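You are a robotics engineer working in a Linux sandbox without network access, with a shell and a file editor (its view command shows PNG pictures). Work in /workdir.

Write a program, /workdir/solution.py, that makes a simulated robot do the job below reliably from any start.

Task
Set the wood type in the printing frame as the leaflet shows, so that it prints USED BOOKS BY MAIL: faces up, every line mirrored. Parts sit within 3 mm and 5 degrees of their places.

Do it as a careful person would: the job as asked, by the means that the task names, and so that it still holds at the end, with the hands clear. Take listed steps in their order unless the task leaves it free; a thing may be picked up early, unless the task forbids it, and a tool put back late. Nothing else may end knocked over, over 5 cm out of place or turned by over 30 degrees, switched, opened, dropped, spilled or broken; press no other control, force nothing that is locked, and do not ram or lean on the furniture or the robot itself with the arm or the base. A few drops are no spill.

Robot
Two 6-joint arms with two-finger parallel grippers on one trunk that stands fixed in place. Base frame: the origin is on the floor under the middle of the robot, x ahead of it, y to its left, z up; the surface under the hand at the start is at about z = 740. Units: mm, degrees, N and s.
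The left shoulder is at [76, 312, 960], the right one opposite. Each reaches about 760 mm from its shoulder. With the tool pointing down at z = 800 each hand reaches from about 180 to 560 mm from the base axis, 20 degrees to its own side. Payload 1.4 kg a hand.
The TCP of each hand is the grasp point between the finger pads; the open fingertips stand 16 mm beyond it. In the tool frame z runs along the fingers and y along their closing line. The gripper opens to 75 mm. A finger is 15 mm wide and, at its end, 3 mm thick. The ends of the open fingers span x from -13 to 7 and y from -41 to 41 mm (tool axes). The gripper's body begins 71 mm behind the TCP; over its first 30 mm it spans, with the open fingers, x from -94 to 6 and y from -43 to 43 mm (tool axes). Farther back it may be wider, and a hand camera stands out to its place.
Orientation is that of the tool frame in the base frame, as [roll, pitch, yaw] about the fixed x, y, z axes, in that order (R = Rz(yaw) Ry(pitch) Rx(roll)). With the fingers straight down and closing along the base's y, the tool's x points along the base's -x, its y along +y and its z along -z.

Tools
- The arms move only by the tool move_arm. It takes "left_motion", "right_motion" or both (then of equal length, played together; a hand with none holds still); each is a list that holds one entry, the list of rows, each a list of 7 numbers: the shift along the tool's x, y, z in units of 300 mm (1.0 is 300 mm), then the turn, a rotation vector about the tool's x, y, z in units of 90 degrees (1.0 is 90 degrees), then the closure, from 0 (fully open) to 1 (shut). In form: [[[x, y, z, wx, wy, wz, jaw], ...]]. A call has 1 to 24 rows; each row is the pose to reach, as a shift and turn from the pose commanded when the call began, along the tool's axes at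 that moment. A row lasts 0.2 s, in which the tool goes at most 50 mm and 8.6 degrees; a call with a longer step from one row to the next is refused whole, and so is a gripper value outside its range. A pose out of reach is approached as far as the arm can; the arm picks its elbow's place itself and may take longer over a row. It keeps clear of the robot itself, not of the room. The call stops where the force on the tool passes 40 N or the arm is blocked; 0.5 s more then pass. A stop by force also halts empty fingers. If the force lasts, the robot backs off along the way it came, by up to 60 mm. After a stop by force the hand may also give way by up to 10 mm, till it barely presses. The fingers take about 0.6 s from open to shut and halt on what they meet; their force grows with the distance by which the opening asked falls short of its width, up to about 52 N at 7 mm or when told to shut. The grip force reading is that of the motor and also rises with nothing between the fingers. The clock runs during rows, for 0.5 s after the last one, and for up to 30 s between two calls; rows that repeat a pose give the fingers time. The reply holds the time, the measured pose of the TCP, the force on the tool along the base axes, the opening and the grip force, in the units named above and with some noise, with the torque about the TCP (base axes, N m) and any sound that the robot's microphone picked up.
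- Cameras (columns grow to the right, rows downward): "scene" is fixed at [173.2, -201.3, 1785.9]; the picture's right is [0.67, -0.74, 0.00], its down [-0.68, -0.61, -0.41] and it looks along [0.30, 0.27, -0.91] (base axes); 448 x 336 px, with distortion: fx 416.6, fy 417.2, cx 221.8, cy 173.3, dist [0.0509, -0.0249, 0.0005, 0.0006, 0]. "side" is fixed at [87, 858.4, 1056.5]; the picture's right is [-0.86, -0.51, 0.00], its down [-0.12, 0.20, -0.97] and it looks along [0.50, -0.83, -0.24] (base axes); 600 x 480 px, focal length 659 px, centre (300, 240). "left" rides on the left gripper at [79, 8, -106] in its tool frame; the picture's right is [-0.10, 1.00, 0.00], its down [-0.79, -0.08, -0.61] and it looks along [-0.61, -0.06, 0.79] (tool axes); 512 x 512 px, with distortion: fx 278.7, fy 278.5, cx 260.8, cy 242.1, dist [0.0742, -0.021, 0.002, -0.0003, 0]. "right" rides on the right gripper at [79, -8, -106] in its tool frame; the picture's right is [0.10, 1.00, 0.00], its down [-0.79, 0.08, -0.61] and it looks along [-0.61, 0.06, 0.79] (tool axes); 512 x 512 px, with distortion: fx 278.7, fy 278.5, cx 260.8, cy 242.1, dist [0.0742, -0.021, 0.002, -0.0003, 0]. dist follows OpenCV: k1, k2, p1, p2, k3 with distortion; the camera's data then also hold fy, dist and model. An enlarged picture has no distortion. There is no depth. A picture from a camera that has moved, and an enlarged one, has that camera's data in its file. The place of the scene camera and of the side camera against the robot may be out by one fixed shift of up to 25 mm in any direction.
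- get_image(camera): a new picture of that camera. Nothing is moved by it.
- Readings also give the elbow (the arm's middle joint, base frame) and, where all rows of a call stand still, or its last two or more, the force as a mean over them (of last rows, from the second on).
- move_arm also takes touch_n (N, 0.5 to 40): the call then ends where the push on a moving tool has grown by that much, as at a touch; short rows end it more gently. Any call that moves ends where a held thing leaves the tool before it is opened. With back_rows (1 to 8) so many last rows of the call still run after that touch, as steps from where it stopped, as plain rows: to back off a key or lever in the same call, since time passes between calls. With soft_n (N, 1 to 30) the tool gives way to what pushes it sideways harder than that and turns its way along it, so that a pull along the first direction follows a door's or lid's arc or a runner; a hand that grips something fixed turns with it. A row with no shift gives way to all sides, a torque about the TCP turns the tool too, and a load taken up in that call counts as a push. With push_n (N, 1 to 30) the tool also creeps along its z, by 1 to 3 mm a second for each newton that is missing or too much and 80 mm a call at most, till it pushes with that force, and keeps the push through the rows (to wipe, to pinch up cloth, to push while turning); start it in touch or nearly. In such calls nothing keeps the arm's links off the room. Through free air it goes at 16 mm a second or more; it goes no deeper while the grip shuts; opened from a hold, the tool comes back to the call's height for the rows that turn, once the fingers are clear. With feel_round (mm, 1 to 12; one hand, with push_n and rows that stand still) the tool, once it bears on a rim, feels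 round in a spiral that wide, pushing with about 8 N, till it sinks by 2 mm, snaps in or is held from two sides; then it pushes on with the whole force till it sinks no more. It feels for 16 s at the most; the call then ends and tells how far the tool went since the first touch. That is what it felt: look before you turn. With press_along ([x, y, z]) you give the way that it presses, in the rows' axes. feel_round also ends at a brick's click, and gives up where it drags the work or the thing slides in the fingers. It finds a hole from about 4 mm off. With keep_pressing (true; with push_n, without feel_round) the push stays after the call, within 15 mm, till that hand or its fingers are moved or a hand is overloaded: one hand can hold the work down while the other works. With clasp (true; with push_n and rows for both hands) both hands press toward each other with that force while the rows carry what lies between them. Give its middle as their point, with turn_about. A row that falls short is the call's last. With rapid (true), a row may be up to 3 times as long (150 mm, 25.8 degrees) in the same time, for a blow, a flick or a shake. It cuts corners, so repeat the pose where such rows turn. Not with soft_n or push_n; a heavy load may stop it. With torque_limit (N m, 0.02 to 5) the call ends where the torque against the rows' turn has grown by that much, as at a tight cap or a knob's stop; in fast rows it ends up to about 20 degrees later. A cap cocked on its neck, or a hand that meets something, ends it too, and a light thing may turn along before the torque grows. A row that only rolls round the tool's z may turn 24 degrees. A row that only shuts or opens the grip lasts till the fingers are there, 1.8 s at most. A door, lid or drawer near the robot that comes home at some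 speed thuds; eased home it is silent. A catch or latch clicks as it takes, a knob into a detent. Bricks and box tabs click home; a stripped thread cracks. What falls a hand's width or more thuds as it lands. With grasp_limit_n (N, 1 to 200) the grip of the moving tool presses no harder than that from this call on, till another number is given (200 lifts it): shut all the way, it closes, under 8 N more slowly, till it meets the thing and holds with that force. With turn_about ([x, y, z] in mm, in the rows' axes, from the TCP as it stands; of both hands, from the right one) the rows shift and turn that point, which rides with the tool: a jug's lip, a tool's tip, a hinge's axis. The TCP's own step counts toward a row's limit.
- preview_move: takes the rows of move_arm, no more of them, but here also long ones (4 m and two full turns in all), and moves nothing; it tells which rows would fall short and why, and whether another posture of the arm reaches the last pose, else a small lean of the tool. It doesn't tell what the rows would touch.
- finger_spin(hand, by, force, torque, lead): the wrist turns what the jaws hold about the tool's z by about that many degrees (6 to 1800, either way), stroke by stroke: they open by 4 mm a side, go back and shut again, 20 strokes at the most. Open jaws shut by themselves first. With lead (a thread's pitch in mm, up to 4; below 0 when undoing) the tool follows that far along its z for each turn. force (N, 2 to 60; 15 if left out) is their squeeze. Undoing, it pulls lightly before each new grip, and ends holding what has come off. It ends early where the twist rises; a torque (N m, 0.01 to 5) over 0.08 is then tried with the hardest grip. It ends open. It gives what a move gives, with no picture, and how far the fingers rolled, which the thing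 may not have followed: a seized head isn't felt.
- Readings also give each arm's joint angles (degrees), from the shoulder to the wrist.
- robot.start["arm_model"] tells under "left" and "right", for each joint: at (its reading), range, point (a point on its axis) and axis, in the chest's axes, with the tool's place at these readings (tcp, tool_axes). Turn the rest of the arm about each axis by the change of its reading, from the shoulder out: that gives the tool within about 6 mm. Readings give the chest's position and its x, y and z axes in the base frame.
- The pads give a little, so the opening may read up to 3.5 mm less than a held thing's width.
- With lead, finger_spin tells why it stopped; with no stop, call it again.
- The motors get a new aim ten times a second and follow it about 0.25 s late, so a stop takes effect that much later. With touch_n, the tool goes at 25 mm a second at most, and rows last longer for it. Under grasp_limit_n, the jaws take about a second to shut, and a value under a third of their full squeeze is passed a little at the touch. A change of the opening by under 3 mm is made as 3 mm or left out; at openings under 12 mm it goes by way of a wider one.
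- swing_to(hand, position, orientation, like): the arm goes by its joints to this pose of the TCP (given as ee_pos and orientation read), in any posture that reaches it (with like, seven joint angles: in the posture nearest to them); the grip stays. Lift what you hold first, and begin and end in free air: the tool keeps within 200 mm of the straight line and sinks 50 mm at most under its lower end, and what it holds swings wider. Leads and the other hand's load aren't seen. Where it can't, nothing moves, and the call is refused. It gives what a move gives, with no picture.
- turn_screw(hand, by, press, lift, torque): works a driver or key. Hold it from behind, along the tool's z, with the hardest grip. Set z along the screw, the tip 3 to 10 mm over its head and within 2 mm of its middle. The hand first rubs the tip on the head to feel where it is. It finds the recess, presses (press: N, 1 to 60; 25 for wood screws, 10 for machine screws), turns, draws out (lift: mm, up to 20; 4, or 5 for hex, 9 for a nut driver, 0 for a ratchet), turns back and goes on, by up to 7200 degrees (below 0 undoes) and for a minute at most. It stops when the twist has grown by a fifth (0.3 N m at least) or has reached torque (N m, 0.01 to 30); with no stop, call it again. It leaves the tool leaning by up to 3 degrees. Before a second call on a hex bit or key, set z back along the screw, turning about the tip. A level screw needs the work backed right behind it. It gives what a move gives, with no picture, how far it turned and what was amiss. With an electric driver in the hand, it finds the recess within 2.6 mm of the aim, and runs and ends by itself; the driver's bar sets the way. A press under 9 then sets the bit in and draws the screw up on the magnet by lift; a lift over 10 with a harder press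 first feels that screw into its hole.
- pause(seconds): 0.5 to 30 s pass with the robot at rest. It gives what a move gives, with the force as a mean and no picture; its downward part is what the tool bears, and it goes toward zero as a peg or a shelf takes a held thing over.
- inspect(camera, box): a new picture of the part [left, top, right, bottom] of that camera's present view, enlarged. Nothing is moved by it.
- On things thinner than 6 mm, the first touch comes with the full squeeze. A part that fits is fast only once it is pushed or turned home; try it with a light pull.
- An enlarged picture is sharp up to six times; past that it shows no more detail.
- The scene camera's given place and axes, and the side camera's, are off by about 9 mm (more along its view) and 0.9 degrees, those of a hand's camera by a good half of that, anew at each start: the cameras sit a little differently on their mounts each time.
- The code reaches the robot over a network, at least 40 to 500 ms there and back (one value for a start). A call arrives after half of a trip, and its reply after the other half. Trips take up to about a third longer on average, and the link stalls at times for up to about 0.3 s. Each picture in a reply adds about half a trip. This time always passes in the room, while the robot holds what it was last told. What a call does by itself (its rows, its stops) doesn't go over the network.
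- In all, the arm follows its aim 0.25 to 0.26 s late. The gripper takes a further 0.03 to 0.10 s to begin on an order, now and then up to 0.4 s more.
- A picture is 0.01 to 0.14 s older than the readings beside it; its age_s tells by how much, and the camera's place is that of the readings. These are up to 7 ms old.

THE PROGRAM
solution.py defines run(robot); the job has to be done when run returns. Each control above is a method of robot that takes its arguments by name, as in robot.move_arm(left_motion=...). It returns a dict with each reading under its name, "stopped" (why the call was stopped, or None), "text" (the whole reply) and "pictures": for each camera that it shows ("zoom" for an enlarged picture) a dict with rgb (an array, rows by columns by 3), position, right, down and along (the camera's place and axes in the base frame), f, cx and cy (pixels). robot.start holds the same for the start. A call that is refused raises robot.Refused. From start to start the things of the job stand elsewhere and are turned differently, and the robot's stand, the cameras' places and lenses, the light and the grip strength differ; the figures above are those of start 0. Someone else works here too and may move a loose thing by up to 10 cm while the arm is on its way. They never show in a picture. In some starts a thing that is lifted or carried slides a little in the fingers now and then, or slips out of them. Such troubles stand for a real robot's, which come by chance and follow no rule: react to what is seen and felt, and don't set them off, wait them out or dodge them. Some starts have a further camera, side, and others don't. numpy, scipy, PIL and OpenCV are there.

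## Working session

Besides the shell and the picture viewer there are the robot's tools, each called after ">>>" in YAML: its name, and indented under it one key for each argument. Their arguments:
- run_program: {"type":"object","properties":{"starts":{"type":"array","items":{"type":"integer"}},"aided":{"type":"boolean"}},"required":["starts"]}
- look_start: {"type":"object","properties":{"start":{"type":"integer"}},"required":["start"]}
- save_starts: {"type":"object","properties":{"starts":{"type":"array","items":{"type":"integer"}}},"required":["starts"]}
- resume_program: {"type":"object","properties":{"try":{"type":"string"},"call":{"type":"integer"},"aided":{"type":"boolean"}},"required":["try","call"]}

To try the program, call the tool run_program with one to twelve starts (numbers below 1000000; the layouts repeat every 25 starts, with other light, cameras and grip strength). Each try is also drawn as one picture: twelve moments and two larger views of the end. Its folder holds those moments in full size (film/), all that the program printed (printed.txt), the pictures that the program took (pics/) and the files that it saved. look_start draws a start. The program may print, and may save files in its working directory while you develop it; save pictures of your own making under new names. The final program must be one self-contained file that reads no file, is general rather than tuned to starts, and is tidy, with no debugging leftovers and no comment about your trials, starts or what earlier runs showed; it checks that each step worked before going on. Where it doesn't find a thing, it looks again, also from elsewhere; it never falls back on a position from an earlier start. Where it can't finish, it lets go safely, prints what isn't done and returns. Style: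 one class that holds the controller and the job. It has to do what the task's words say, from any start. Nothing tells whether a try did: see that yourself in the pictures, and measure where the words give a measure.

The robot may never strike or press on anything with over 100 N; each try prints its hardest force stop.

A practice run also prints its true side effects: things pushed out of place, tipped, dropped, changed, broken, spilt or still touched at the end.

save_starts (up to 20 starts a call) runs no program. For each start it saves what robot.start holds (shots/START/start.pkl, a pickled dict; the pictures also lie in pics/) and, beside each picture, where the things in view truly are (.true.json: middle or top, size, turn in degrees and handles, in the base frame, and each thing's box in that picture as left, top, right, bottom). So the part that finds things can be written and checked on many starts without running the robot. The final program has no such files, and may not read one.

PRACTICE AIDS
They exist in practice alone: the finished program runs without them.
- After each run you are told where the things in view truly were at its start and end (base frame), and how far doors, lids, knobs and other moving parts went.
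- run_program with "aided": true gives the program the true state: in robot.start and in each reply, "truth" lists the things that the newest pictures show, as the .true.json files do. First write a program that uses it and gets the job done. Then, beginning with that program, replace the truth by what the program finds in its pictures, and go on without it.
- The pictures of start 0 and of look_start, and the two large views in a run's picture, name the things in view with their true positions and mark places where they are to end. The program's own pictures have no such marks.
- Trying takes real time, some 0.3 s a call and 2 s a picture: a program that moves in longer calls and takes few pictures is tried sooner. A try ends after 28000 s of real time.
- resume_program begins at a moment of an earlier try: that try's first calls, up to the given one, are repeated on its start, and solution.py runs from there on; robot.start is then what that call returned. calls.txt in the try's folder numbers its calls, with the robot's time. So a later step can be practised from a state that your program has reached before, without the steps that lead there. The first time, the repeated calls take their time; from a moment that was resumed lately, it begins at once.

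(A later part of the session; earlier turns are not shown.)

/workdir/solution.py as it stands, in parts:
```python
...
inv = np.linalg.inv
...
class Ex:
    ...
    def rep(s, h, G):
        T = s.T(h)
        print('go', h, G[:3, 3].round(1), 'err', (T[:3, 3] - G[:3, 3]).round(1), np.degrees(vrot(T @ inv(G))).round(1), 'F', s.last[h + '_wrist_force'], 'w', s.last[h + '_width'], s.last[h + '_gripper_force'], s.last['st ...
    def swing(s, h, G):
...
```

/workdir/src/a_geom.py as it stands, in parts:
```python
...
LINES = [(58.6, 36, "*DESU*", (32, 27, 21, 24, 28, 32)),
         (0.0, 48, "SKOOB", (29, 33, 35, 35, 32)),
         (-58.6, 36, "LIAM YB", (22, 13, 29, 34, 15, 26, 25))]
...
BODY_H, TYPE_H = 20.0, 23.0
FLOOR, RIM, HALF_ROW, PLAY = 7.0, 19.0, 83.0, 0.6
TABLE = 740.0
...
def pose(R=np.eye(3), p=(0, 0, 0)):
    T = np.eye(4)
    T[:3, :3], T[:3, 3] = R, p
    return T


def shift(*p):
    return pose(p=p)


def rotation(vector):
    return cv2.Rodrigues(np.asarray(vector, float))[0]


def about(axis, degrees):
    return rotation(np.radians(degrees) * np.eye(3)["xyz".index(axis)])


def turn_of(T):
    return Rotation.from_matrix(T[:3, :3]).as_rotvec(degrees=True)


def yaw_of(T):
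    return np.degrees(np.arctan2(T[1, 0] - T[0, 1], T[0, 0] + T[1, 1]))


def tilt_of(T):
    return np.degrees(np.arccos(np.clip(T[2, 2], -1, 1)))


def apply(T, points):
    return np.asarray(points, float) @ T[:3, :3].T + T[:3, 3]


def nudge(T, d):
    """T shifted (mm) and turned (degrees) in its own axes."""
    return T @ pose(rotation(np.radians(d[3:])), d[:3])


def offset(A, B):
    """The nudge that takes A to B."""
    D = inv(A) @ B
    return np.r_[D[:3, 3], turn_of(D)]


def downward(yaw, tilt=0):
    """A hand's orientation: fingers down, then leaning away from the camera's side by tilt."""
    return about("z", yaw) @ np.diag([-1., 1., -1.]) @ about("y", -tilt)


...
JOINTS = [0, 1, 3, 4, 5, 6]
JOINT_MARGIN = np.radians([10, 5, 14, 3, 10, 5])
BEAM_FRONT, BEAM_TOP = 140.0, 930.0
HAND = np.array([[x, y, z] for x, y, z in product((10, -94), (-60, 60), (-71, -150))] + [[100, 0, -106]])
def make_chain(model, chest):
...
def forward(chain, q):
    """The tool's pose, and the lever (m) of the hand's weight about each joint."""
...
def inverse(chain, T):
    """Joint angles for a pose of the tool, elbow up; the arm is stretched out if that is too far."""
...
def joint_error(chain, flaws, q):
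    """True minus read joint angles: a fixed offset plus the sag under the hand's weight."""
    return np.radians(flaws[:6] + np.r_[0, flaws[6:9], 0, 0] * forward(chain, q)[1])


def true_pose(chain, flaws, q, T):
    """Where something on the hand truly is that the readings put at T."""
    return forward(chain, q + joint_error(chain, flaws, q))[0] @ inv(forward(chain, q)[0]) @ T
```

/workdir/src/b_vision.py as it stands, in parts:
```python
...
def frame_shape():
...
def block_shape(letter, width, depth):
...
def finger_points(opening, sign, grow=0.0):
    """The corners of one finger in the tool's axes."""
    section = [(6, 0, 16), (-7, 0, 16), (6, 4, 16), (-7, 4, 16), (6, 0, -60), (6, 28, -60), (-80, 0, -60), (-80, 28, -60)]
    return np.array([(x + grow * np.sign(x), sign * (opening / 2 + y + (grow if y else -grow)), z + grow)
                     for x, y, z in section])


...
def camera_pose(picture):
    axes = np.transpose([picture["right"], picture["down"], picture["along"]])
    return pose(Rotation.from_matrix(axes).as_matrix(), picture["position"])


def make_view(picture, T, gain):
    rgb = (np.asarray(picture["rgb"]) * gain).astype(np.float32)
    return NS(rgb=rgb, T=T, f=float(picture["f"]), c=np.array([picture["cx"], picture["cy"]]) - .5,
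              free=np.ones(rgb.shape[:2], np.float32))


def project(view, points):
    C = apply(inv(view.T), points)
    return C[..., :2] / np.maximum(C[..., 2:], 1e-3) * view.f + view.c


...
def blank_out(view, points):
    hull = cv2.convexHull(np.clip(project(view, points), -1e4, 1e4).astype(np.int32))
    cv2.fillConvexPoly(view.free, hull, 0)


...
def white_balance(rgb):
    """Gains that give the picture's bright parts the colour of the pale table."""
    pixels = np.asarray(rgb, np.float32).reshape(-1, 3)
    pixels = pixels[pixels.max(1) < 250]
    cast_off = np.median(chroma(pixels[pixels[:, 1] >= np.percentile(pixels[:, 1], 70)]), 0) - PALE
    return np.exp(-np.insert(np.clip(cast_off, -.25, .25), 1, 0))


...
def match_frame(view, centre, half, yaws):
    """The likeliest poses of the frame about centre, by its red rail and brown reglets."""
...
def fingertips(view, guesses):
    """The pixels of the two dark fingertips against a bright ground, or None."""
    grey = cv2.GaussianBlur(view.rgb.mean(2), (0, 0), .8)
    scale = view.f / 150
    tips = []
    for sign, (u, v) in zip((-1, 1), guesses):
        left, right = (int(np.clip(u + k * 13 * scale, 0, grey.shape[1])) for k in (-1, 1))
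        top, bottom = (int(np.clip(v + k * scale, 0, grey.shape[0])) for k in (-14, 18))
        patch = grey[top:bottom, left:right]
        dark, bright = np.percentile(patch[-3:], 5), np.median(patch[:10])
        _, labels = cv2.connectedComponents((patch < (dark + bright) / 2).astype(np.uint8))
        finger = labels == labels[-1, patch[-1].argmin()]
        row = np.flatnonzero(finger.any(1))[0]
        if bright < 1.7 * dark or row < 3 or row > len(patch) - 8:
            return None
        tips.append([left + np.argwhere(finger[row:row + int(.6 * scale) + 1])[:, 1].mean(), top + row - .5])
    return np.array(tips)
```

View /workdir/tmp/a.png

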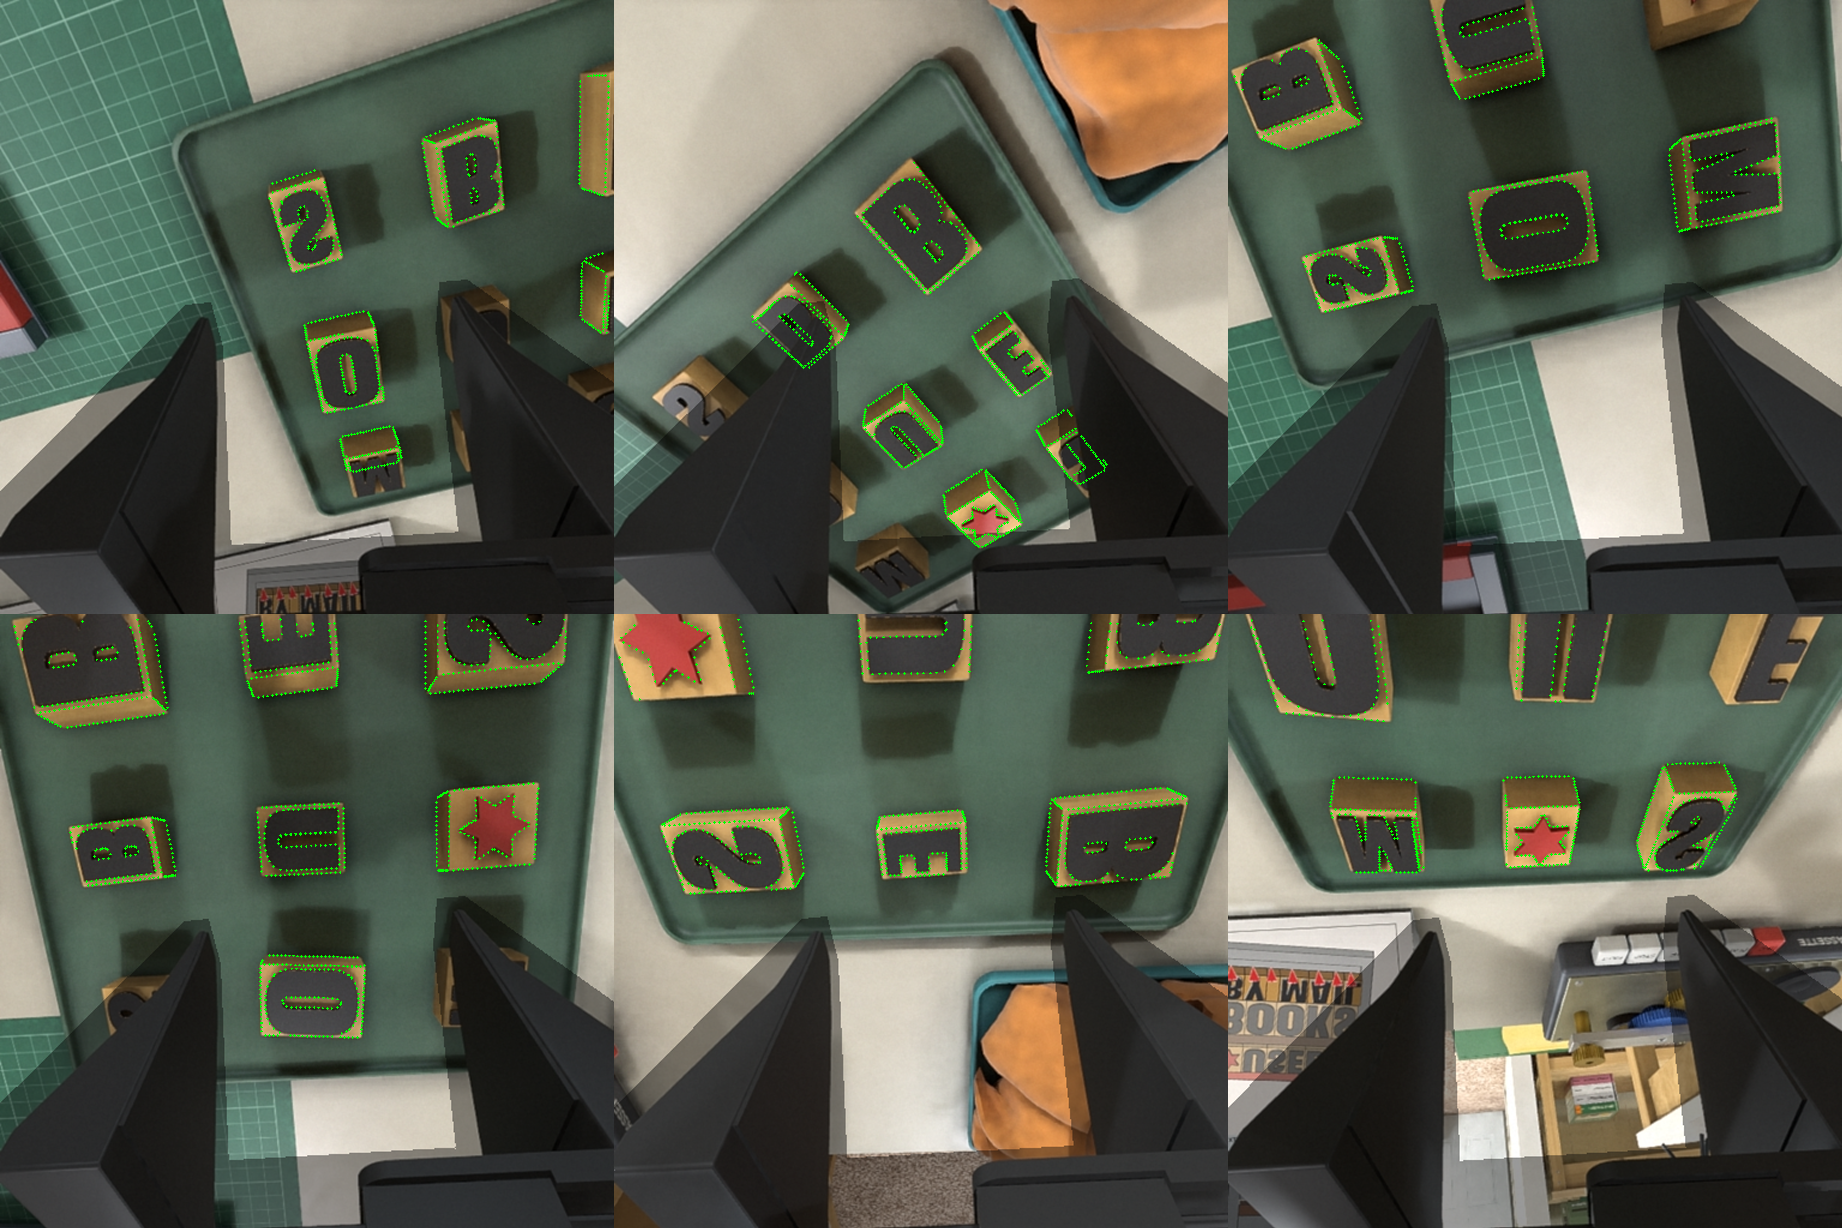

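```bash
cd /workdir; cat > src/c_job.py <<'EOF'

# ---------------------------------------------------------------- the controller and the job

WORKPLACE = np.array([328., 0.])    # where both hands reach every slot with their fingers down
TRANSIT = 46.0                      # height over the table at which things are carried
GRIP_N = 20
HOOK_TILT = 9.0


class Typesetter:
    """Looks with the cameras, moves the arms and sets the type. A failed step raises RuntimeError."""

    def __init__(self, robot):
        self.robot = robot
        start = robot.start
        chest = pose(Rotation.from_matrix(np.transpose(start["chest axes"])).as_matrix(), start["chest position"])
        self.lenses = {name: start["pictures"][name] for name in ("scene", "left", "right")}
        self.gains = {name: np.ones(3) for name in self.lenses}
        self.arms = {name: NS(name=name, side=side, chain=make_chain(start["arm_model"][name], chest), flaws=np.zeros(9),
                              mount=np.zeros(6), lead=np.zeros(6), jaw=0., tips=[], block=None, hold=None, parked=False)
                     for name, side in (("left", 1), ("right", -1))}
        self.take_readings(start)
        for arm in self.arms.values():
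            arm.command = arm.read
            arm.eye = inv(arm.read) @ camera_pose(self.lenses[arm.name])
        self.table = TABLE
        self.scene_fix = np.eye(4)
        self.frame = NS(shape=frame_shape(), T=None)
        self.sightings, self.frame_places = [], []
        self.shapes, self.slots = {}, []
        for y, depth, letters, widths in LINES:
            row = []
            for k, (letter, width) in enumerate(zip(letters, widths)):
                shape = self.shapes.setdefault((letter, depth), block_shape(letter, width, depth))
                row.append(NS(shape=shape, x=sum(widths[:k]) + (width - sum(widths)) / 2, y=y, row=row, seat=None))
            self.slots += row
        self.loose = []
        self.spots = []

    # ------------------------------------------------------------ moving

    def take_readings(self, reply):
        for name, arm in self.arms.items():
            arm.read = pose(Rotation.from_euler("xyz", reply[name + "_orientation"], degrees=True).as_matrix(),
                            reply[name + "_ee_pos"])
            arm.q = np.radians(reply[name + "_joint angles"])[JOINTS]
            arm.opening = reply[name + "_width"]

    def hand(self, arm):
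        return true_pose(arm.chain, arm.flaws, arm.q, arm.read)

    def as_read(self, arm, T):
        """The joint angles and the pose that the arm reads when its hand truly is at T."""
        q = inverse(arm.chain, T)
        read = q - joint_error(arm.chain, arm.flaws, q)
        return read, forward(arm.chain, read)[0] @ inv(forward(arm.chain, q)[0]) @ T

    def reaches(self, arm, T):
        body = apply(T, HAND)
        if ((body[:, 0] < BEAM_FRONT) & (body[:, 2] < BEAM_TOP)).any():
            return False
        q = inverse(arm.chain, T)
        low, high = arm.chain.limits.T
        if (q < low - .1).any() or (q > high + .1).any():
            return False
        q = q - joint_error(arm.chain, arm.flaws, q)
        return bool((q > low + JOINT_MARGIN).all() and (q < high - JOINT_MARGIN).all())

    def drive(self, arm, poses, step=35, free=True, **options):
        """Lead the hand through true poses. In free air, learn by how much the arm trails its command."""
        def with_lead(T):
            return pose(rotation(np.radians(arm.lead[3:])) @ T[:3, :3], T[:3, 3] + arm.lead[:3])

        commands = [arm.command]
        for T in poses:
            last = commands[-1]
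            d = offset(last, with_lead(self.as_read(arm, T)[1]))
            count = int(max(norm(d[:3]) / step, norm(d[3:]) / min(8, step / 2))) + 1
            commands += [nudge(last, d * (k + 1) / count) for k in range(count)]
        commands = commands[1:] + commands[-1:]
        for first in range(0, len(commands), 20):
            batch = commands[first:first + 20]
            rows = [[*(offset(arm.command, T) / [300, 300, 300, 90, 90, 90]).tolist(), arm.jaw] for T in batch]
            reply = self.robot.move_arm(**{arm.name + "_motion": [rows]}, **options)
            self.take_readings(reply)
            arm.command, arm.parked = batch[-1], False
            if reply["stopped"]:
                arm.command = with_lead(arm.read)
                raise RuntimeError(f"the {arm.name} arm stopped: {reply['stopped']}")
        if free:
            arm.lead = np.r_[arm.command[:3, 3] - arm.read[:3, 3], turn_of(arm.command @ inv(arm.read))]

    def move(self, arm, poses, tolerance, step=35):
        """Drive through free air, then correct till the hand is within tolerance (mm) of the last pose."""
        for _ in range(4):
            self.drive(arm, poses, step)
            miss = offset(poses[-1], self.hand(arm))
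            if max(norm(miss[:3]), 2 * norm(miss[3:])) < tolerance:
                return
            if norm(arm.lead[:3]) > 35:
                break
            poses = poses[-1:]
        if norm(miss[:3]) > tolerance + 4:
            arm.lead = np.zeros(6)
            self.drive(arm, [self.hand(arm)])
            raise RuntimeError(f"the {arm.name} hand is held up")

    def lifted(self, arm, T):
        """T, raised where needed so that the hand and its load pass over the type and the robot's beam."""
        points = np.vstack([finger_points(75, sign) for sign in (-1, 1)])
        if arm.block:
            points = np.vstack([points, apply(arm.hold, arm.block.shape.corners)])
        body = apply(T, HAND)
        rises = [0, self.table + TRANSIT - apply(T, points)[:, 2].min(), *(BEAM_TOP - body[body[:, 0] < BEAM_FRONT, 2])]
        return shift(0, 0, max(rises)) @ T

    def travel(self, arm, goal, tolerance=4):
        """Go up, across by the joints and down to goal, with the other arm out of the way."""
        for other in self.arms.values():
            if other is not arm:
                self.park(other)
        self.fly(arm, goal, tolerance)

    def fly(self, arm, goal, tolerance):
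        ends = [self.lifted(arm, T) for T in (self.hand(arm), goal)]
        q0, q1 = (inverse(arm.chain, T) for T in ends)
        d = offset(*ends)
        count = int(max(norm(d[:3]) / 36, np.degrees(norm(q1 - q0)) / 30, norm(d[3:]) / 7, np.degrees(abs(q1 - q0)[5]) / 8)) + 1
        shares = (1 - np.cos(np.pi * np.arange(1, count) / count)) / 8 + .75 * np.arange(1, count) / count
        between = [self.lifted(arm, forward(arm.chain, q0 + share * (q1 - q0))[0]) for share in shares]
        self.move(arm, [ends[0], *between, ends[1], goal], tolerance, 45)

    def park(self, arm):
        if not arm.parked:
            self.fly(arm, pose(downward(0), [260, 400 * arm.side, self.table + 170]), 15)
            arm.parked = True

    def grip(self, arm, opening, force=200):
        arm.jaw = 1 - min(opening, 75) / 75
        self.take_readings(self.robot.move_arm(**{arm.name + "_motion": [[[0, 0, 0, 0, 0, 0, arm.jaw]]]}, grasp_limit_n=force))

    # ------------------------------------------------------------ looking

    def camera(self, name, picture=None):
        """The true pose of a camera, now or when it took the picture."""
        if name == "scene":
            return self.scene_fix @ camera_pose(picture or self.lenses[name])
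        arm = self.arms[name]
        read = camera_pose(picture) if picture else arm.read @ arm.eye
        return nudge(true_pose(arm.chain, arm.flaws, arm.q, read), arm.mount)

    def look(self, name, centre, radius):
        """An enlarged picture of the ball about centre, with the camera's own hand blanked out."""
        lens = self.lenses[name]
        size = np.array(np.shape(lens["rgb"])[1::-1])
        x, y, z = apply(inv(self.camera(name)), centre)
        ring = np.array([[x, y]]) + radius * norm([x, y, z]) / max(z, 1) * np.array([[-1, 0], [1, 0], [0, -1], [0, 1]])
        ring = np.clip(ring / max(z, 1), -1, 1)
        ring *= 1 + lens["dist"][0] * (ring ** 2).sum(1, keepdims=True)
        ring = ring * lens["f"] + [lens["cx"], lens["cy"]]
        extent = np.clip(np.ptp(ring, axis=0), size / 6, size)
        low = np.clip((ring.min(0) + ring.max(0) - extent) / 2, 0, size - extent)
        picture = self.robot.inspect(camera=name, box=np.r_[low, low + extent].astype(int).tolist())["pictures"]["zoom"]
        view = make_view(picture, self.camera(name, picture), self.gains[name])
        view.read = camera_pose(picture)
        if name in self.arms:
            arm = self.arms[name]
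            for sign in (-1, 1):
                blank_out(view, apply(self.hand(arm), finger_points(arm.opening, sign, 1.5)))
            blank_out(view, apply(self.hand(arm), list(product((10, -94), (-90, 90), (-66, -80)))))
        return view

    def viewpoints(self, arm, target, distances):
        """Poses from which the hand's camera sees target clear of the fingers, the most upright first."""
        heading = np.degrees(np.arctan2(*(target - arm.chain.points[0])[1::-1]))
        found = []
        for lean, sway, yaw, distance in product((0, 12, 24, 34), (0, -16, 16), (-20, 20, -60, 60, -100, 100), distances):
            R = about("z", heading) @ about("y", -lean) @ about("x", sway) @ downward(yaw)
            T = pose(R, target - R @ (distance * np.array([-.2, 0, .98]) + arm.eye[:3, 3]))
            if T[2, 3] > self.table + 100 and self.reaches(arm, T):
                found.append(T)
        return found

    def on_table(self, T):
        """T made level and put on the table."""
        return pose(about("z", yaw_of(T)), [T[0, 3], T[1, 3], self.table])

    def set_type(self, frame):
        return [NS(shape=slot.shape, T=frame @ slot.seat) for slot in self.slots if slot.seat is not None]

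    def spot_frame(self, view, centre, half, yaws):
        """The frame as the picture shows it within half of centre, or None."""
        for T in match_frame(view, centre, half, yaws)[:4]:
            for reach in (10, 3):
                found = fit(view, self.frame.shape, T, [20, 20, 15, 3, 3, 8], reach, self.set_type(T))
                T = found.T
            if found.score > .55:
                return found
        return None

    def find_frame(self):
        """Search the table for the frame, from above and then with the hands."""
        for arm in self.arms.values():
            self.park(arm)
        middle = np.array([430, 0, self.table])
        for name in ("scene", *self.arms):
            if name in self.arms:
                self.travel(self.arms[name], self.viewpoints(self.arms[name], middle, (380, 320))[0])
            found = self.spot_frame(self.look(name, middle, 300), middle, 240, range(0, 360, 6))
            if found:
                closer = self.spot_frame(self.look(name, found.T[:3, 3], 150), found.T[:3, 3], 15, [yaw_of(found.T)])
                self.frame.T = self.on_table((closer or found).T)
                return
        raise RuntimeError("the printing frame is not to be seen")

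    # ------------------------------------------------------------ calibrating

    def see_fingertips(self, arm):
        """Picture the fingertips over bare table: they tell where the camera sits on the hand."""
        for x, y in ((280, 350), (240, 420), (230, 300)):
            self.travel(arm, pose(downward(0), [x, y * arm.side, self.table + 130]), 10)
            arm.tips = []
            for opening in (24, 60):
                self.grip(arm, opening)
                view = self.look(arm.name, apply(self.hand(arm), [5, 0, 15]), 52)
                view.T = arm.eye
                points = np.array([[5.5, sign * (arm.opening / 2 + 1.7), 15.5] for sign in (-1, 1)])
                pixels = fingertips(view, project(view, points))
                if pixels is not None:
                    arm.tips.append(NS(f=view.f, c=view.c, points=points, pixels=pixels))
            solved = least_squares(lambda mount: self.mount_misses(arm, mount), np.zeros(6))
            if len(arm.tips) == 2 and solved.cost < 25:
                arm.mount = solved.x
                self.gains[arm.name] = white_balance(view.rgb)
                return
        raise RuntimeError(f"the {arm.name} fingertips are not to be seen")

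    def mount_misses(self, arm, mount):
        T = nudge(arm.eye, mount)
        return np.concatenate([mount / [6, 6, 8, .6, .6, .6]] + [
            ((project(NS(T=T, f=tip.f, c=tip.c), tip.points) - tip.pixels) / tip.f * 700).ravel() for tip in arm.tips])

    def calibrate(self):
        """Fit the arms' joint errors, the cameras' mounts and the frame's places to all sightings of the frame."""
        arms = list(self.arms.values())

        def unpack(x):
            return ({arm.name: x[15 * k:15 * k + 15] for k, arm in enumerate(arms)},
                    [pose(about("z", yaw), [px, py, x[30]]) for px, py, yaw in x[31:].reshape(-1, 3)])

        def misses(x):
            values, places = unpack(x)
            out = [[(x[30] - TABLE) / 3], (x - guess)[31:] / 50]
            for arm in arms:
                out += [values[arm.name][:9] / [2, 3, 3, 3, 3, 3, 5, 5, 5], self.mount_misses(arm, values[arm.name][9:])]
            for seen in self.sightings:
                camera = nudge(true_pose(self.arms[seen.name].chain, values[seen.name], seen.q, seen.read), values[seen.name][9:])
                out.append(seen.weight @ offset(places[seen.place], camera @ seen.frame))
            return np.concatenate(out)

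        guess = np.concatenate([np.r_[arm.flaws, arm.mount] for arm in arms] + [[self.table]]
                               + [[T[0, 3], T[1, 3], yaw_of(T)] for T in self.frame_places])
        solved = least_squares(misses, guess, max_nfev=5)
        values, self.frame_places = unpack(solved.x)
        for arm in arms:
            arm.flaws, arm.mount = values[arm.name][:9], values[arm.name][9:]
        self.table, self.frame.T = solved.x[30], self.frame_places[-1]
        return np.abs(solved.fun[-6 * len(self.sightings):]).max()

    def sight_frame(self, arm):
        view = self.look(arm.name, self.frame.T[:3, 3], 175)
        found = self.spot_frame(view, self.frame.T[:3, 3], 70, yaw_of(self.frame.T) + np.arange(-16, 17, 4))
        if found:
            spread = 4 * inv(found.info) + np.diag(np.square([1, 1, .7, .2, .2, .25]))
            self.sightings.append(NS(name=arm.name, q=arm.q, read=view.read, frame=inv(view.T) @ found.T,
                                     weight=np.linalg.cholesky(inv(spread)).T, place=len(self.frame_places) - 1))
        return found

    def study_frame(self, count):
        """Look at the frame from count postures of each arm, as unlike as can be, and calibrate."""
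        for _ in range(3):
            before = len(self.sightings)
            self.frame_places.append(self.frame.T)
            for arm in self.arms.values():
                options = self.viewpoints(arm, self.frame.T[:3, 3], (250, 320))
                joints = np.array([inverse(arm.chain, T) for T in options]) * [1, 1, 1, 1, 1.5, .4]
                chosen = [0]
                while len(chosen) < count:
                    chosen.append(int(norm(joints[:, None] - joints[chosen], axis=2).min(1).argmax()))
                for k in sorted(chosen, key=lambda k: joints[k, 5]):
                    self.travel(arm, options[k], 20)
                    self.sight_frame(arm)
            names = [seen.name for seen in self.sightings[before:]]
            if all(names.count(name) >= count - 2 for name in self.arms) and self.calibrate() < 5:
                return
            del self.sightings[before:], self.frame_places[-1]
            self.find_frame()
        raise RuntimeError("the views of the frame do not agree")

    def align_scene(self):
        """Tie the scene camera to the arms by the frame that both see."""
        for arm in self.arms.values():
            self.park(arm)
        found = self.spot_frame(self.look("scene", self.frame.T[:3, 3], 190), self.frame.T[:3, 3], 70, [yaw_of(self.frame.T)])
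        if found:
            self.scene_fix = self.frame.T @ inv(pose(about("z", yaw_of(found.T)), found.T[:3, 3])) @ self.scene_fix

    # ------------------------------------------------------------ bringing the frame within reach

    def clash(self, T, opening, bodies):
        """How many of a set of points on the fingers come within a millimetre of the bodies."""
        points = apply(T, [(x, sign * (opening / 2 + y), z) for z, back, thick in ((16, -7, 3.5), (11, -12, 5), (5, -18, 7))
                           for x in np.linspace(back, 6, 6) for y in (0, thick) for sign in (-1, 1)])
        count = 0
        for body in bodies:
            if norm(body.T[:2, 3] - T[:2, 3]) < 180:
                inside = apply(inv(body.T), points)[:, None]
                top = body.shape.high + [1, 1, TYPE_H - BODY_H if body.shape.glyph else 0]
                count += ((inside > body.shape.low - 1) & (inside < top)).all(2).any(1).sum()
        return count

    def wall_grip(self, route):
        """The arm and the grip on a wall of the frame that best draw it along route."""
        F = self.frame.T
        way = F[:3, :3].T @ route[-1] / norm(route[-1])
        walls = [(x, y, yaw) for x in np.linspace(-66, 66, 7) for y in (-84, 84) for yaw in (0, 180)]
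        walls += [(x, y, yaw) for x in (-90, 90) for y in (-58, -8, 0, 8, 58) for yaw in (-90, 90)]
        options = []
        for (x, y, yaw), tilt in product(walls, (0, -14, 14, -28, 28)):
            R = downward(yaw, tilt)
            low = min((R @ [corner, 0, 16])[2] for corner in (-7, 6))
            cost = abs(x * way[1] - y * way[0]) + abs(tilt) + 80 * (x * way[0] + y * way[1] < 0)
            options.append((cost, F @ pose(R, np.r_[[x, y] - (R @ [-2, 0, 12])[:2], FLOOR + 2 - low])))
        for (_, T), arm in product(sorted(options, key=lambda option: option[0]), self.arms.values()):
            if (all(self.reaches(arm, shift(*step) @ T) for step in [(0, 0, 0), (0, 0, 40), *route])
                    and not self.clash(T, 32, [self.frame, *self.set_type(F), *self.loose])):
                return arm, T
        raise RuntimeError("no wall of the frame can be gripped")

    def draw_frame(self):
        """Draw the frame by a wall to the workplace: first straight out from between the trays."""
        way = np.r_[WORKPLACE - self.frame.T[:2, 3], 0]
        route = [np.array([min(0, way[0] + 90), 0, 0]), way]
        arm, T = self.wall_grip(route)
        self.grip(arm, 32)
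        self.travel(arm, shift(0, 0, 40) @ T)
        found = self.spot_frame(self.look(arm.name, self.frame.T[:3, 3], 170), self.frame.T[:3, 3], 10, [yaw_of(self.frame.T)])
        if not found or norm(found.T[:3, 3] - self.frame.T[:3, 3]) > 12:
            return self.find_frame()
        T = shift(*(found.T - self.frame.T)[:2, 3], 0) @ T
        self.move(arm, [shift(0, 0, 20) @ T], 2)
        self.drive(arm, [T], 10, free=False)
        self.grip(arm, 0)
        rest = arm.lead
        try:
            for step in route:
                for _ in range(40):
                    left = (T[:3, 3] + step - self.hand(arm)[:3, 3]) * [1, 1, 0]
                    if norm(left) < 5 or norm(arm.lead[:3]) > 130 or not 8 < arm.opening < 20:
                        break
                    self.drive(arm, [shift(*(step - left * max(0, 1 - 10 / norm(left)))) @ T], 8)
        finally:
            arm.lead = rest
            self.drive(arm, [self.hand(arm)], 12, free=False)
            self.grip(arm, 32)
        self.frame.T = self.on_table(self.hand(arm) @ inv(T) @ self.frame.T)
        self.drive(arm, [shift(0, 0, 40) @ self.hand(arm)], 15)
        self.refind_frame(arm)

    def refind_frame(self, arm):
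        self.travel(arm, self.viewpoints(arm, self.frame.T[:3, 3], (300, 250))[0], 10)
        found = self.spot_frame(self.look(arm.name, self.frame.T[:3, 3], 260), self.frame.T[:3, 3], 130, range(0, 360, 6))
        if found:
            self.frame.T = self.on_table(found.T)
        else:
            self.find_frame()

    def fetch_frame(self):
        for _ in range(5):
            if norm(self.frame.T[:2, 3] - WORKPLACE) < 15:
                return
            self.draw_frame()
        raise RuntimeError("the frame does not come within reach")

EOF
cat > src/d_blocks.py <<'EOF'
    def work(self):
        self.gains["scene"] = white_balance(self.lenses["scene"]["rgb"])
        for arm in self.arms.values():
            self.see_fingertips(arm)
        self.find_frame()
        self.study_frame(6)
        self.align_scene()
        self.fetch_frame()
        self.study_frame(4)
        self.align_scene()


def run(robot):
    Typesetter(robot).work()
EOF
cat > dev/harness.py <<'EOF'


# ======================= development harness =======================
import pickle, time, os, traceback, functools
np.set_printoptions(precision=1, suppress=True, linewidth=220)
class Proxy:
    def __init__(s, r, n=0):
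        s.r = r; s.n = n; s.start = r.start; s.Refused = r.Refused; s.last = r.start; s.clock = 0; s.truth = None
    def __getattr__(s, k):
        f = getattr(s.r, k)
        def call(**a):
            out = f(**a); s.n += 1
            if out.get('truth'): s.truth = out['truth']
            if 'left_ee_pos' in out: s.last = out; s.clock = out.get('clock', 0)
            if out.get('stopped'): log('   STOP', out['stopped'])
            return out
        return call
P = None; DEPTH = [0]; VIEWS = []; T0 = time.time(); LOG = []
def log(*a):
    LOG.append(f'[{P.n} {P.clock:.0f}s] ' + ' ' * DEPTH[0] + ' '.join(str(x) for x in a))
    with open('log.txt', 'a') as f: f.write(LOG[-1] + '\n')
def short(x):
    if isinstance(x, np.ndarray) and x.shape == (4, 4): return f'<{x[:3,3]} y{yaw_of(x):.1f} t{tilt_of(x):.1f}>' if x[2,2] > -.5 else f'<{x[:3,3]} ty{yaw_of(x@pose(downward(0))):.1f} t{180-tilt_of(x):.1f}>'
    if isinstance(x, NS):
        if hasattr(x, 'chain'): return x.name
        if hasattr(x, 'rgb'): return 'view'
        if hasattr(x, 'letter'): return x.name
        if hasattr(x, 'row'): return f'slot({x.shape.name},{x.x:.0f},{x.y:.0f})'
        return '{' + ' '.join(f'{k}={short(v)}' for k, v in vars(x).items() if k not in ('info', 'rank') and not (k == 'shape' and not hasattr(v, 'letter'))) + '}'
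    if isinstance(x, (list, tuple)): return '[' + ','.join(short(y) for y in x[:4]) + (',..]' if len(x) > 4 else ']')
    if isinstance(x, (float, np.floating)): return f'{x:.2f}'
    return str(x)
def checkpoint(self, name):
    pickle.dump({k: v for k, v in vars(self).items() if k != 'robot'}, open(f'ck_{P.n}.pkl', 'wb')); log('CK', name)
def wrap(name, ck=False, after=None):
    if not hasattr(Typesetter, name): return
    f = getattr(Typesetter, name)
    @functools.wraps(f)
    def g(self, *a, **k):
        if ck: checkpoint(self, name)
        at = len(LOG); log(name, *map(short, a)) if not after else None; DEPTH[0] += 1
        try:
            out = f(self, *a, **k)
        except Exception as e:
            log('!!', name, repr(e)); raise
        finally:
            DEPTH[0] -= 1
        if after: after(self, out, *a, **k)
        elif out is not None: log(' ->', short(out))
        return out
    setattr(Typesetter, name, g)
def after_drive(self, out, arm, poses, *a, **k):
    H = self.hand(arm)
    log('drive', arm.name, len(poses), short(poses[-1]), 'miss', H[:3, 3] - poses[-1][:3, 3], turn_of(H @ inv(poses[-1])), 'lead', arm.lead, 'F', P.last[arm.name + '_wrist_force'], 'w', arm.opening)
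def after_look(self, view, name, *a):
    view.n = P.n; view.fits = []; VIEWS.append(view); flush(); log('look', name, *map(short, a), 'f', round(view.f))
def flush(all=False):
    while len(VIEWS) > (0 if all else 3):
        v = VIEWS.pop(0)
        os.makedirs('v', exist_ok=True)
        d = dict(vars(v)); d['rgb'] = cv2.imencode('.jpg', np.clip(v.rgb, 0, 255).astype(np.uint8), [1, 95])[1]; d['free'] = cv2.imencode('.png', v.free.astype(np.uint8))[1]
        pickle.dump(d, open(f'v/{v.n}.pkl', 'wb'))
_fit = fit
def fit(view, shape, T, *a, **k):
    out = _fit(view, shape, T, *a, **k)
    if hasattr(view, 'fits'): view.fits.append((getattr(shape, 'letter', None), getattr(shape, 'depth', None), T, out.T, out.score))
    return out
def after_cal(self, out):
    log('calibrate', round(out, 2), 'table', round(self.table, 1), [short(T) for T in self.frame_places], len(self.sightings))
    for a in self.arms.values(): log('   ', a.name, a.flaws, a.mount)
wrap('drive', after=after_drive); wrap('look', after=after_look); wrap('calibrate', after=after_cal)
wrap('grip', after=lambda self, out, arm, *a: log('grip', arm.name, a, arm.opening, P.last[arm.name + '_gripper_force']))
for n_ in ('fetch_frame', 'study_frame', 'fill', 'survey', 'proofread', 'insert', 'right_block'): wrap(n_, ck=True)
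for n_ in 'see_fingertips find_frame spot_frame align_scene wall_grip draw_frame refind_frame plan pick put_down sight scan search locate release tidy_up seat_of press_home recover'.split(): wrap(n_)
def run(robot):
    global P
    P = Proxy(robot, RESUME[1] if RESUME else 0)
    if RESUME:
        job = Typesetter.__new__(Typesetter); vars(job).update(pickle.load(open(f'{RESUME[0]}/ck_{RESUME[1]}.pkl', 'rb'))); job.robot = P
    else:
        job = Typesetter(P)
    try:
        dev_main(job)
    except Exception:
        print(traceback.format_exc()[-900:]); log(traceback.format_exc())
    checkpoint(job, 'end'); flush(True)
    print('real', round(time.time() - T0), 's; calls', P.n, '; mishaps', sum('!!' in l for l in LOG))
EOF
cat > dev/build.sh <<'EOF'
#!/bin/bash
# build.sh [final | dev "python body" [run call]]
cd /workdir
cat src/a_geom.py src/b_vision.py src/c_job.py src/d_blocks.py > solution.py
if [ "$1" = dev ]; then
  cat dev/harness.py >> solution.py
  if [ -n "$3" ]; then echo "RESUME=('/workdir/runs/$3',$4)" >> solution.py; else echo "RESUME=None" >> solution.py; fi
  echo "def dev_main(job):" >> solution.py
  echo "${2:-job.work()}" | sed 's/^/    /' >> solution.py
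fi
python3 -c "import ast;ast.parse(open('solution.py').read())"
EOF
chmod +x dev/build.sh
python3 - <<'EOF'
import re
p='/workdir/src/b_vision.py'; s=open(p).read()
s=s.replace("left, right = (int(np.clip(u + k * 13 * scale, 0, grey.shape[1])) for k in (-1, 1))","left, right = (int(np.clip(u + k * 11 * scale, 0, grey.shape[1])) for k in (-1, 1))")
s=s.replace("    for sign, (u, v) in zip((-1, 1), guesses):","    for u, v in guesses:")
open(p,'w').write(s)
EOF
dev/build.sh dev 'job.work()
arm=job.arms["left"]
job.travel(arm, pose(downward(0),[330,130,830]))
for yaw in (0,-90,-150):
  for z in (770,830):
    job.travel(arm, pose(downward(yaw),[330,130,830]))
    rows=[[*(offset(arm.command,pose(downward(yaw),[x,0,z]))/[300,300,300,90,90,90]).tolist(),0] for x in range(290,150,-10)]
    log(yaw,z,job.robot.preview_move(left_motion=[rows])["text"])
'
```

```text
(no output)
```

>>> run_program:
  starts: [1]

```text
start 1: the program ran to its end; ended at 230 s after 114 calls; force stops 0; side effects: none; picture: runs/010_start1/film.png
truly, at the start (base frame, mm): printing frame middle [520.0, 99.0, 749.0], turned 114.0 degrees; star block middle [635.0, 370.0, 756.0], turned -89.0 degrees; letter u block middle [536.0, 348.0, 756.0], turned 88.0 degrees; letter s block middle [475.0, 298.0, 756.0], turned -90.0 degrees; letter e block middle [555.0, 442.0, 756.0], turned -88.0 degrees; letter d block middle [475.0, -210.0, 756.0], turned -88.0 degrees; star block middle [635.0, -138.0, 756.0], turned -89.0 degrees; large letter b block middle [475.0, 442.0, 756.0], turned -87.0 degrees; large letter o block middle [555.0, -138.0, 756.0], turned -94.0 degrees; large letter o block middle [555.0, 298.0, 756.0], turned -95.0 degrees; large letter k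 block middle [475.0, -282.0, 756.0], turned -86.0 degrees; large letter s block middle [635.0, 442.0, 756.0], turned -89.0 degrees; letter b block middle [475.0, 370.0, 756.0], turned -87.0 degrees; letter y block middle [475.0, -138.0, 756.0], turned -92.0 degrees; blank block middle [555.0, -210.0, 754.0], turned -89.0 degrees; letter m block middle [635.0, 298.0, 756.0], turned -93.0 degrees
truly, at the end (base frame, mm): printing frame middle [520.0, 99.0, 749.0], turned 114.0 degrees; star block middle [635.0, 370.0, 756.0], turned -89.0 degrees; letter u block middle [536.0, 348.0, 756.0], turned 88.0 degrees; letter s block middle [475.0, 298.0, 756.0], turned -90.0 degrees; letter e block middle [555.0, 442.0, 756.0], turned -88.0 degrees; letter d block middle [475.0, -210.0, 756.0], turned -88.0 degrees; star block middle [635.0, -138.0, 756.0], turned -89.0 degrees; large letter b block middle [475.0, 442.0, 756.0], turned -87.0 degrees; large letter o block middle [555.0, -138.0, 756.0], turned -94.0 degrees; large letter o block middle [555.0, 298.0, 756.0], turned -95.0 degrees; large letter k block middle [475.0, -282.0, 756.0], turned -86.0 degrees; large letter s block middle [635.0, 442.0, 756.0], turned -89.0 degrees; letter b block middle [475.0, 370.0, 756.0], turned -87.0 degrees; letter y block middle [475.0, -138.0, 756.0], turned -92.0 degrees; blank block middle [555.0, -210.0, 754.0], turned -89.0 degrees; letter m block middle [635.0, 298.0, 756.0], turned -93.0 degrees
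Traceback (most recent call last):
  File "solution.py", line 989, in run
    dev_main(job)
    ~~~~~~~~^^^^^
  File "solution.py", line 996, in dev_main
    job.work()
    ~~~~~~~~^^
  File "solution.py", line 898, in work
    self.study_frame(6)
    ~~~~~~~~~~~~~~~~^^^
  File "solution.py", line 949, in g
    out = f(self, *a, **k)
  File "solution.py", line 806, in study_frame
    raise RuntimeError("the views of the frame do not agree")
RuntimeError: the views of the frame do not agree

real 109 s; calls 114 ; mishaps 1
```

```bash
cd /workdir; head -70 runs/010_start1/log.txt | cut -c1-250; grep -A2 calibrate runs/010_start1/log.txt
```

```text
[0 0s] see_fingertips left
[1 2s]  drive right 4 <[ 260. -400.  910.] ty0.0 t0.0> miss [-0.5 -0.6  0.4] [-0.   0.3  0. ] lead [ 0.5  0.6 -0.4  0.  -0.3 -0. ] F [1.1, -0.6, -0.3] w 74.9
[2 4s]  drive left 8 <[280. 350. 870.] ty0.0 t0.0> miss [-0.5 -0.3  0.8] [-0.1  0.1 -0.3] lead [ 0.5  0.3 -0.8  0.1 -0.1  0.3] F [0.5, 0.5, 0.3] w 74.9
[3 6s]  grip left (24,) 23.8 0.1
[4 6s]  look left [274.7 349.6 855.7] 52 f 693
[5 8s]  grip left (60,) 59.7 0.1
[6 8s]  look left [274.7 349.6 855.7] 52 f 693
[6 8s] see_fingertips right
[7 10s]  drive left 4 <[260. 400. 910.] ty0.0 t0.0> miss [ 0.2 -0.3 -1.6] [-0.  -0.   0.2] lead [ 0.3  0.6  0.8  0.1 -0.1  0.1] F [-0.5, -0.7, -0.7] w 59.7
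[8 12s]  drive right 4 <[ 280. -350.  870.] ty0.0 t0.0> miss [-0.  -0.6  0.9] [ 0.  -0.2  0.1] lead [ 0.5  1.2 -1.3  0.  -0.1 -0.1] F [0.3, 0.0, 0.9] w 74.9
[9 13s]  grip right (24,) 24.2 0.0
[10 13s]  look right [ 275.  -350.4  855.5] 52 f 690
[11 15s]  grip right (60,) 60.1 0.1
[12 15s]  look right [ 275.  -350.5  855.5] 52 f 690
[12 15s] find_frame
[13 17s]  drive right 4 <[ 260. -400.  910.] ty0.0 t0.0> miss [ 0.6  0.3 -1. ] [-0.1 -0.1 -0. ] lead [-0.1  0.9 -0.3  0.1 -0.  -0.1] F [-0.4, 0.5, -1.1] w 60.1
[14 17s]  look scene [430.   0. 740.] 300 f 606
[14 17s]  spot_frame view [430.   0. 740.] 240 range(0, 360, 6)
[14 17s]   -> {T=<[517.1  96.1 748.5] y115.1 t0.9> score=0.97}
[15 17s]  look scene [517.1  96.1 748.5] 150 f 1238
[15 17s]  spot_frame view [517.1  96.1 748.5] 15 [115.11]
[15 17s]   -> {T=<[516.4  95.7 750.2] y115.1 t0.5> score=0.97}
[15 17s] CK study_frame
[15 17s] study_frame 6
[17 25s]  drive left 21 <[422.2 185.8 902.5] ty-129.0 t37.2> miss [-0.   1.   0.7] [0.  0.1 0.2] lead [ 0.3 -0.4  0.1  0.1 -0.2 -0.1] F [0.5, -0.3, 0.0] w 59.7
[18 25s]  look left [516.4  95.7 740. ] 175 f 370
[18 25s]  spot_frame view [516.4  95.7 740. ] 70 [ 99.1 103.1 107.1 111.1 115.1 119.1 123.1 127.1 131.1]
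[18 25s]   -> {T=<[519.1  95.4 739.2] y112.6 t0.8> score=0.90}
[19 28s]  drive left 8 <[492.9  75.8 879. ] ty-124.1 t0.0> miss [-0.3 -0.5  0.8] [-0.3 -0.1 -0.4] lead [ 0.7  0.  -0.6  0.3 -0.2  0.3] F [-1.6, -0.1, 0.4] w 59.7
[20 28s]  look left [516.4  95.7 740. ] 175 f 291
[20 28s]  spot_frame view [516.4  95.7 740. ] 70 [ 99.1 103.1 107.1 111.1 115.1 119.1 123.1 127.1 131.1]
[20 28s]   -> {T=<[520.4  97.  739.9] y112.5 t0.7> score=0.93}
[21 31s]  drive left 7 <[432.   62.2 849.7] ty-120.7 t28.6> miss [ 0.6 -0.2 -1.9] [ 0.4 -0.1  0.2] lead [ 0.1  0.3  1.2 -0.1 -0.1  0.1] F [0.2, 0.5, -0.7] w 59.7
[22 31s]  look left [516.4  95.7 740. ] 175 f 291
[22 31s]  spot_frame view [516.4  95.7 740. ] 70 [ 99.1 103.1 107.1 111.1 115.1 119.1 123.1 127.1 131.1]
[22 31s]   -> {T=<[521.3  95.5 739.5] y112.7 t1.2> score=0.96}
[25 43s]  drive left 25 <[478.6 193.  920.3] ty72.5 t28.6> miss [-0.2 -0.   1.4] [ 0.1 -0.2 -0.1] lead [ 0.3  0.3 -0.2 -0.2  0.1  0.1] F [-0.9, 0.2, -0.1] w 59.7
[26 43s]  look left [516.4  95.7 740. ] 175 f 368
[26 43s]  spot_frame view [516.4  95.7 740. ] 70 [ 99.1 103.1 107.1 111.1 115.1 119.1 123.1 127.1 131.1]
[26 43s]   -> {T=<[518.8  98.7 737.9] y112.7 t0.5> score=0.99}
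[27 46s]  drive left 8 <[515.6  86.4 882.1] ty75.9 t16.0> miss [-0.8 -0.7  1.4] [-0.5  0.1 -0.1] lead [ 1.1  1.  -1.6  0.3  0.1  0.2] F [0.3, 0.5, 0.4] w 59.7
[28 46s]  look left [516.4  95.7 740. ] 175 f 291
[28 46s]  spot_frame view [516.4  95.7 740. ] 70 [ 99.1 103.1 107.1 111.1 115.1 119.1 123.1 127.1 131.1]
[28 46s]   -> {T=<[517.2 100.3 739.9] y112.5 t0.8> score=0.96}
[29 49s]  drive left 7 <[442.6 119.  859.5] ty80.8 t37.2> miss [-0.2  1.1 -1.9] [0.4 0.3 0.2] lead [ 1.3 -0.1  0.2 -0.  -0.2  0. ] F [0.6, -0.2, 0.7] w 59.7
[30 49s]  look left [516.4  95.7 740. ] 175 f 291
[30 49s]  spot_frame view [516.4  95.7 740. ] 70 [ 99.1 103.1 107.1 111.1 115.1 119.1 123.1 127.1 131.1]
[30 49s]   -> {T=<[517.8  97.2 736.8] y113.0 t1.6> score=0.98}
[31 55s]  drive left 18 <[260. 400. 910.] ty0.0 t0.0> miss [1.6 0.1 0. ] [ 0.3 -0.2  0.1] lead [-0.3 -0.2  0.2 -0.3 -0.  -0.1] F [0.4, -0.3, -1.6] w 59.7
[33 61s]  drive right 24 <[453.5 -17.5 902.9] ty145.8 t37.2> miss [-0.5 -0.4 -1. ] [-0.1  0.  -0.4] lead [ 0.4  1.3  0.7  0.2 -0.   0.3] F [-0.3, -0.9, 0.5] w 60.1
[34 61s]  look right [516.4  95.7 740. ] 175 f 348
[34 61s]  spot_frame view [516.4  95.7 740. ] 70 [ 99.1 103.1 107.1 111.1 115.1 119.1 123.1 127.1 131.1]
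[34 61s]   -> {T=<[515.8  94.3 724.3] y116.6 t2.4> score=0.88}
[35 64s]  drive right 6 <[467.8  89.5 873.3] ty140.9 t12.0> miss [-1.1  0.4 -0.7] [-0.2  0.5  0.4] lead [ 1.5  0.8  1.4  0.4 -0.5 -0.1] F [2.6, 1.7, 0.4] w 60.1
[36 64s]  look right [516.4  95.7 740. ] 175 f 291
[36 64s]  spot_frame view [516.4  95.7 740. ] 70 [ 99.1 103.1 107.1 111.1 115.1 119.1 123.1 127.1 131.1]
[36 64s]   -> {T=<[515.3  80.2 722.9] y116.6 t5.3> score=0.88}
[37 67s]  drive right 6 <[381.7  71.6 896.8] ty136.0 t37.2> miss [1.2 1.6 0.9] [ 0.9 -0.6  0. ] lead [ 0.4 -0.8  0.5 -0.5  0.1 -0.1] F [-1.1, -1.9, 0.9] w 60.1
[38 67s]  look right [516.4  95.7 740. ] 175 f 347
[38 67s]  spot_frame view [516.4  95.7 740. ] 70 [ 99.1 103.1 107.1 111.1 115.1 119.1 123.1 127.1 131.1]
[38 67s]   -> {T=<[534.2 104.2 740.7] y116.3 t1.9> score=0.95}
[40 74s]  drive right 25 <[432.2  86.6 930.1] ty-22.5 t28.6> miss [-0.  -0.7  0.6] [-0.7 -0.1  0. ] lead [ 0.4 -0.1 -0.1  0.2  0.2 -0.2] F [-0.5, -1.1, -0.5] w 60.1
[41 74s]  look right [516.4  95.7 740. ] 175 f 345
[41 74s]  spot_frame view [516.4  95.7 740. ] 70 [ 99.1 103.1 107.1 111.1 115.1 119.1 123.1 127.1 131.1]
[41 74s]   -> {T=<[517.1  81.7 727.6] y116.6 t3.7> score=0.93}
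[42 78s]  drive right 10 <[523.2  13.1 855.3] ty-55.6 t28.6> miss [ 0.2 -1.   1.1] [-0.1 -0.1 -0.1] lead [ 0.2  0.9 -1.2  0.3  0.3 -0. ] F [0.8, -0.1, 1.4] w 60.1
[43 78s]  look right [516.4  95.7 740. ] 175 f 291
[43 78s]  spot_frame view [516.4  95.7 740. ] 70 [ 99.1 103.1 107.1 111.1 115.1 119.1 123.1 127.1 131.1]
[43 78s]   -> {T=<[513.9  95.4 735.4] y116.8 t2.4> score=0.98}
[44 81s]  drive right 7 <[405.8  55.2 911.5] ty-64.0 t37.2> miss [-0.3  1.  -2.7] [0.3 0.6 0.2] lead [ 0.5 -0.1  1.5 -0.  -0.3 -0.2] F [0.2, 1.8, 0.7] w 60.1
[45 81s]  calibrate 11.44 table 737.1 ['<[525.4 106.6 737.1] y116.3 t0.0>'] 12
[45 81s]      left [-1.1  0.2  0.9 -0.9  0.2  2.4 -0.2 -2.1  0.3] [ 0.8  6.  -1.8  0.   0.4 -0.5]
[45 81s]      right [  0.7   1.2   8.1  -5.5  -0.    1.   -6.3 -14.6  -7.2] [ 0.9 -1.2 13.5 -0.2  0.6 -0.2]
--
[78 152s]  calibrate 15.11 table 737.8 ['<[524.4 103.3 737.8] y116.0 t0.0>'] 12
[78 152s]      left [-0.7  0.3  0.5 -0.7  0.2  2.5 -0.1 -1.2  0.4] [ 0.8  6.  -1.8  0.   0.4 -0.5]
[78 152s]      right [ 0.5  0.2  7.1 -6.1  0.1  1.  -6.1 -7.2 -5.7] [ 1.2 -1.4 13.4 -0.2  0.5 -0.3]
--
[111 223s]  calibrate 13.55 table 737.6 ['<[525.5 104.8 737.6] y116.0 t0.0>'] 12
[111 223s]      left [-0.9  0.5  0.6 -0.8  0.2  2.2 -0.6 -1.8  0.3] [ 1.   6.2 -2.   0.1  0.3 -0.5]
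[111 223s]      right [ 0.8  0.8  5.2 -5.7  0.3  1.1 -6.1 -4.1 -3.5] [ 1.9 -1.2 13.5 -0.2  0.2 -0.3]
```

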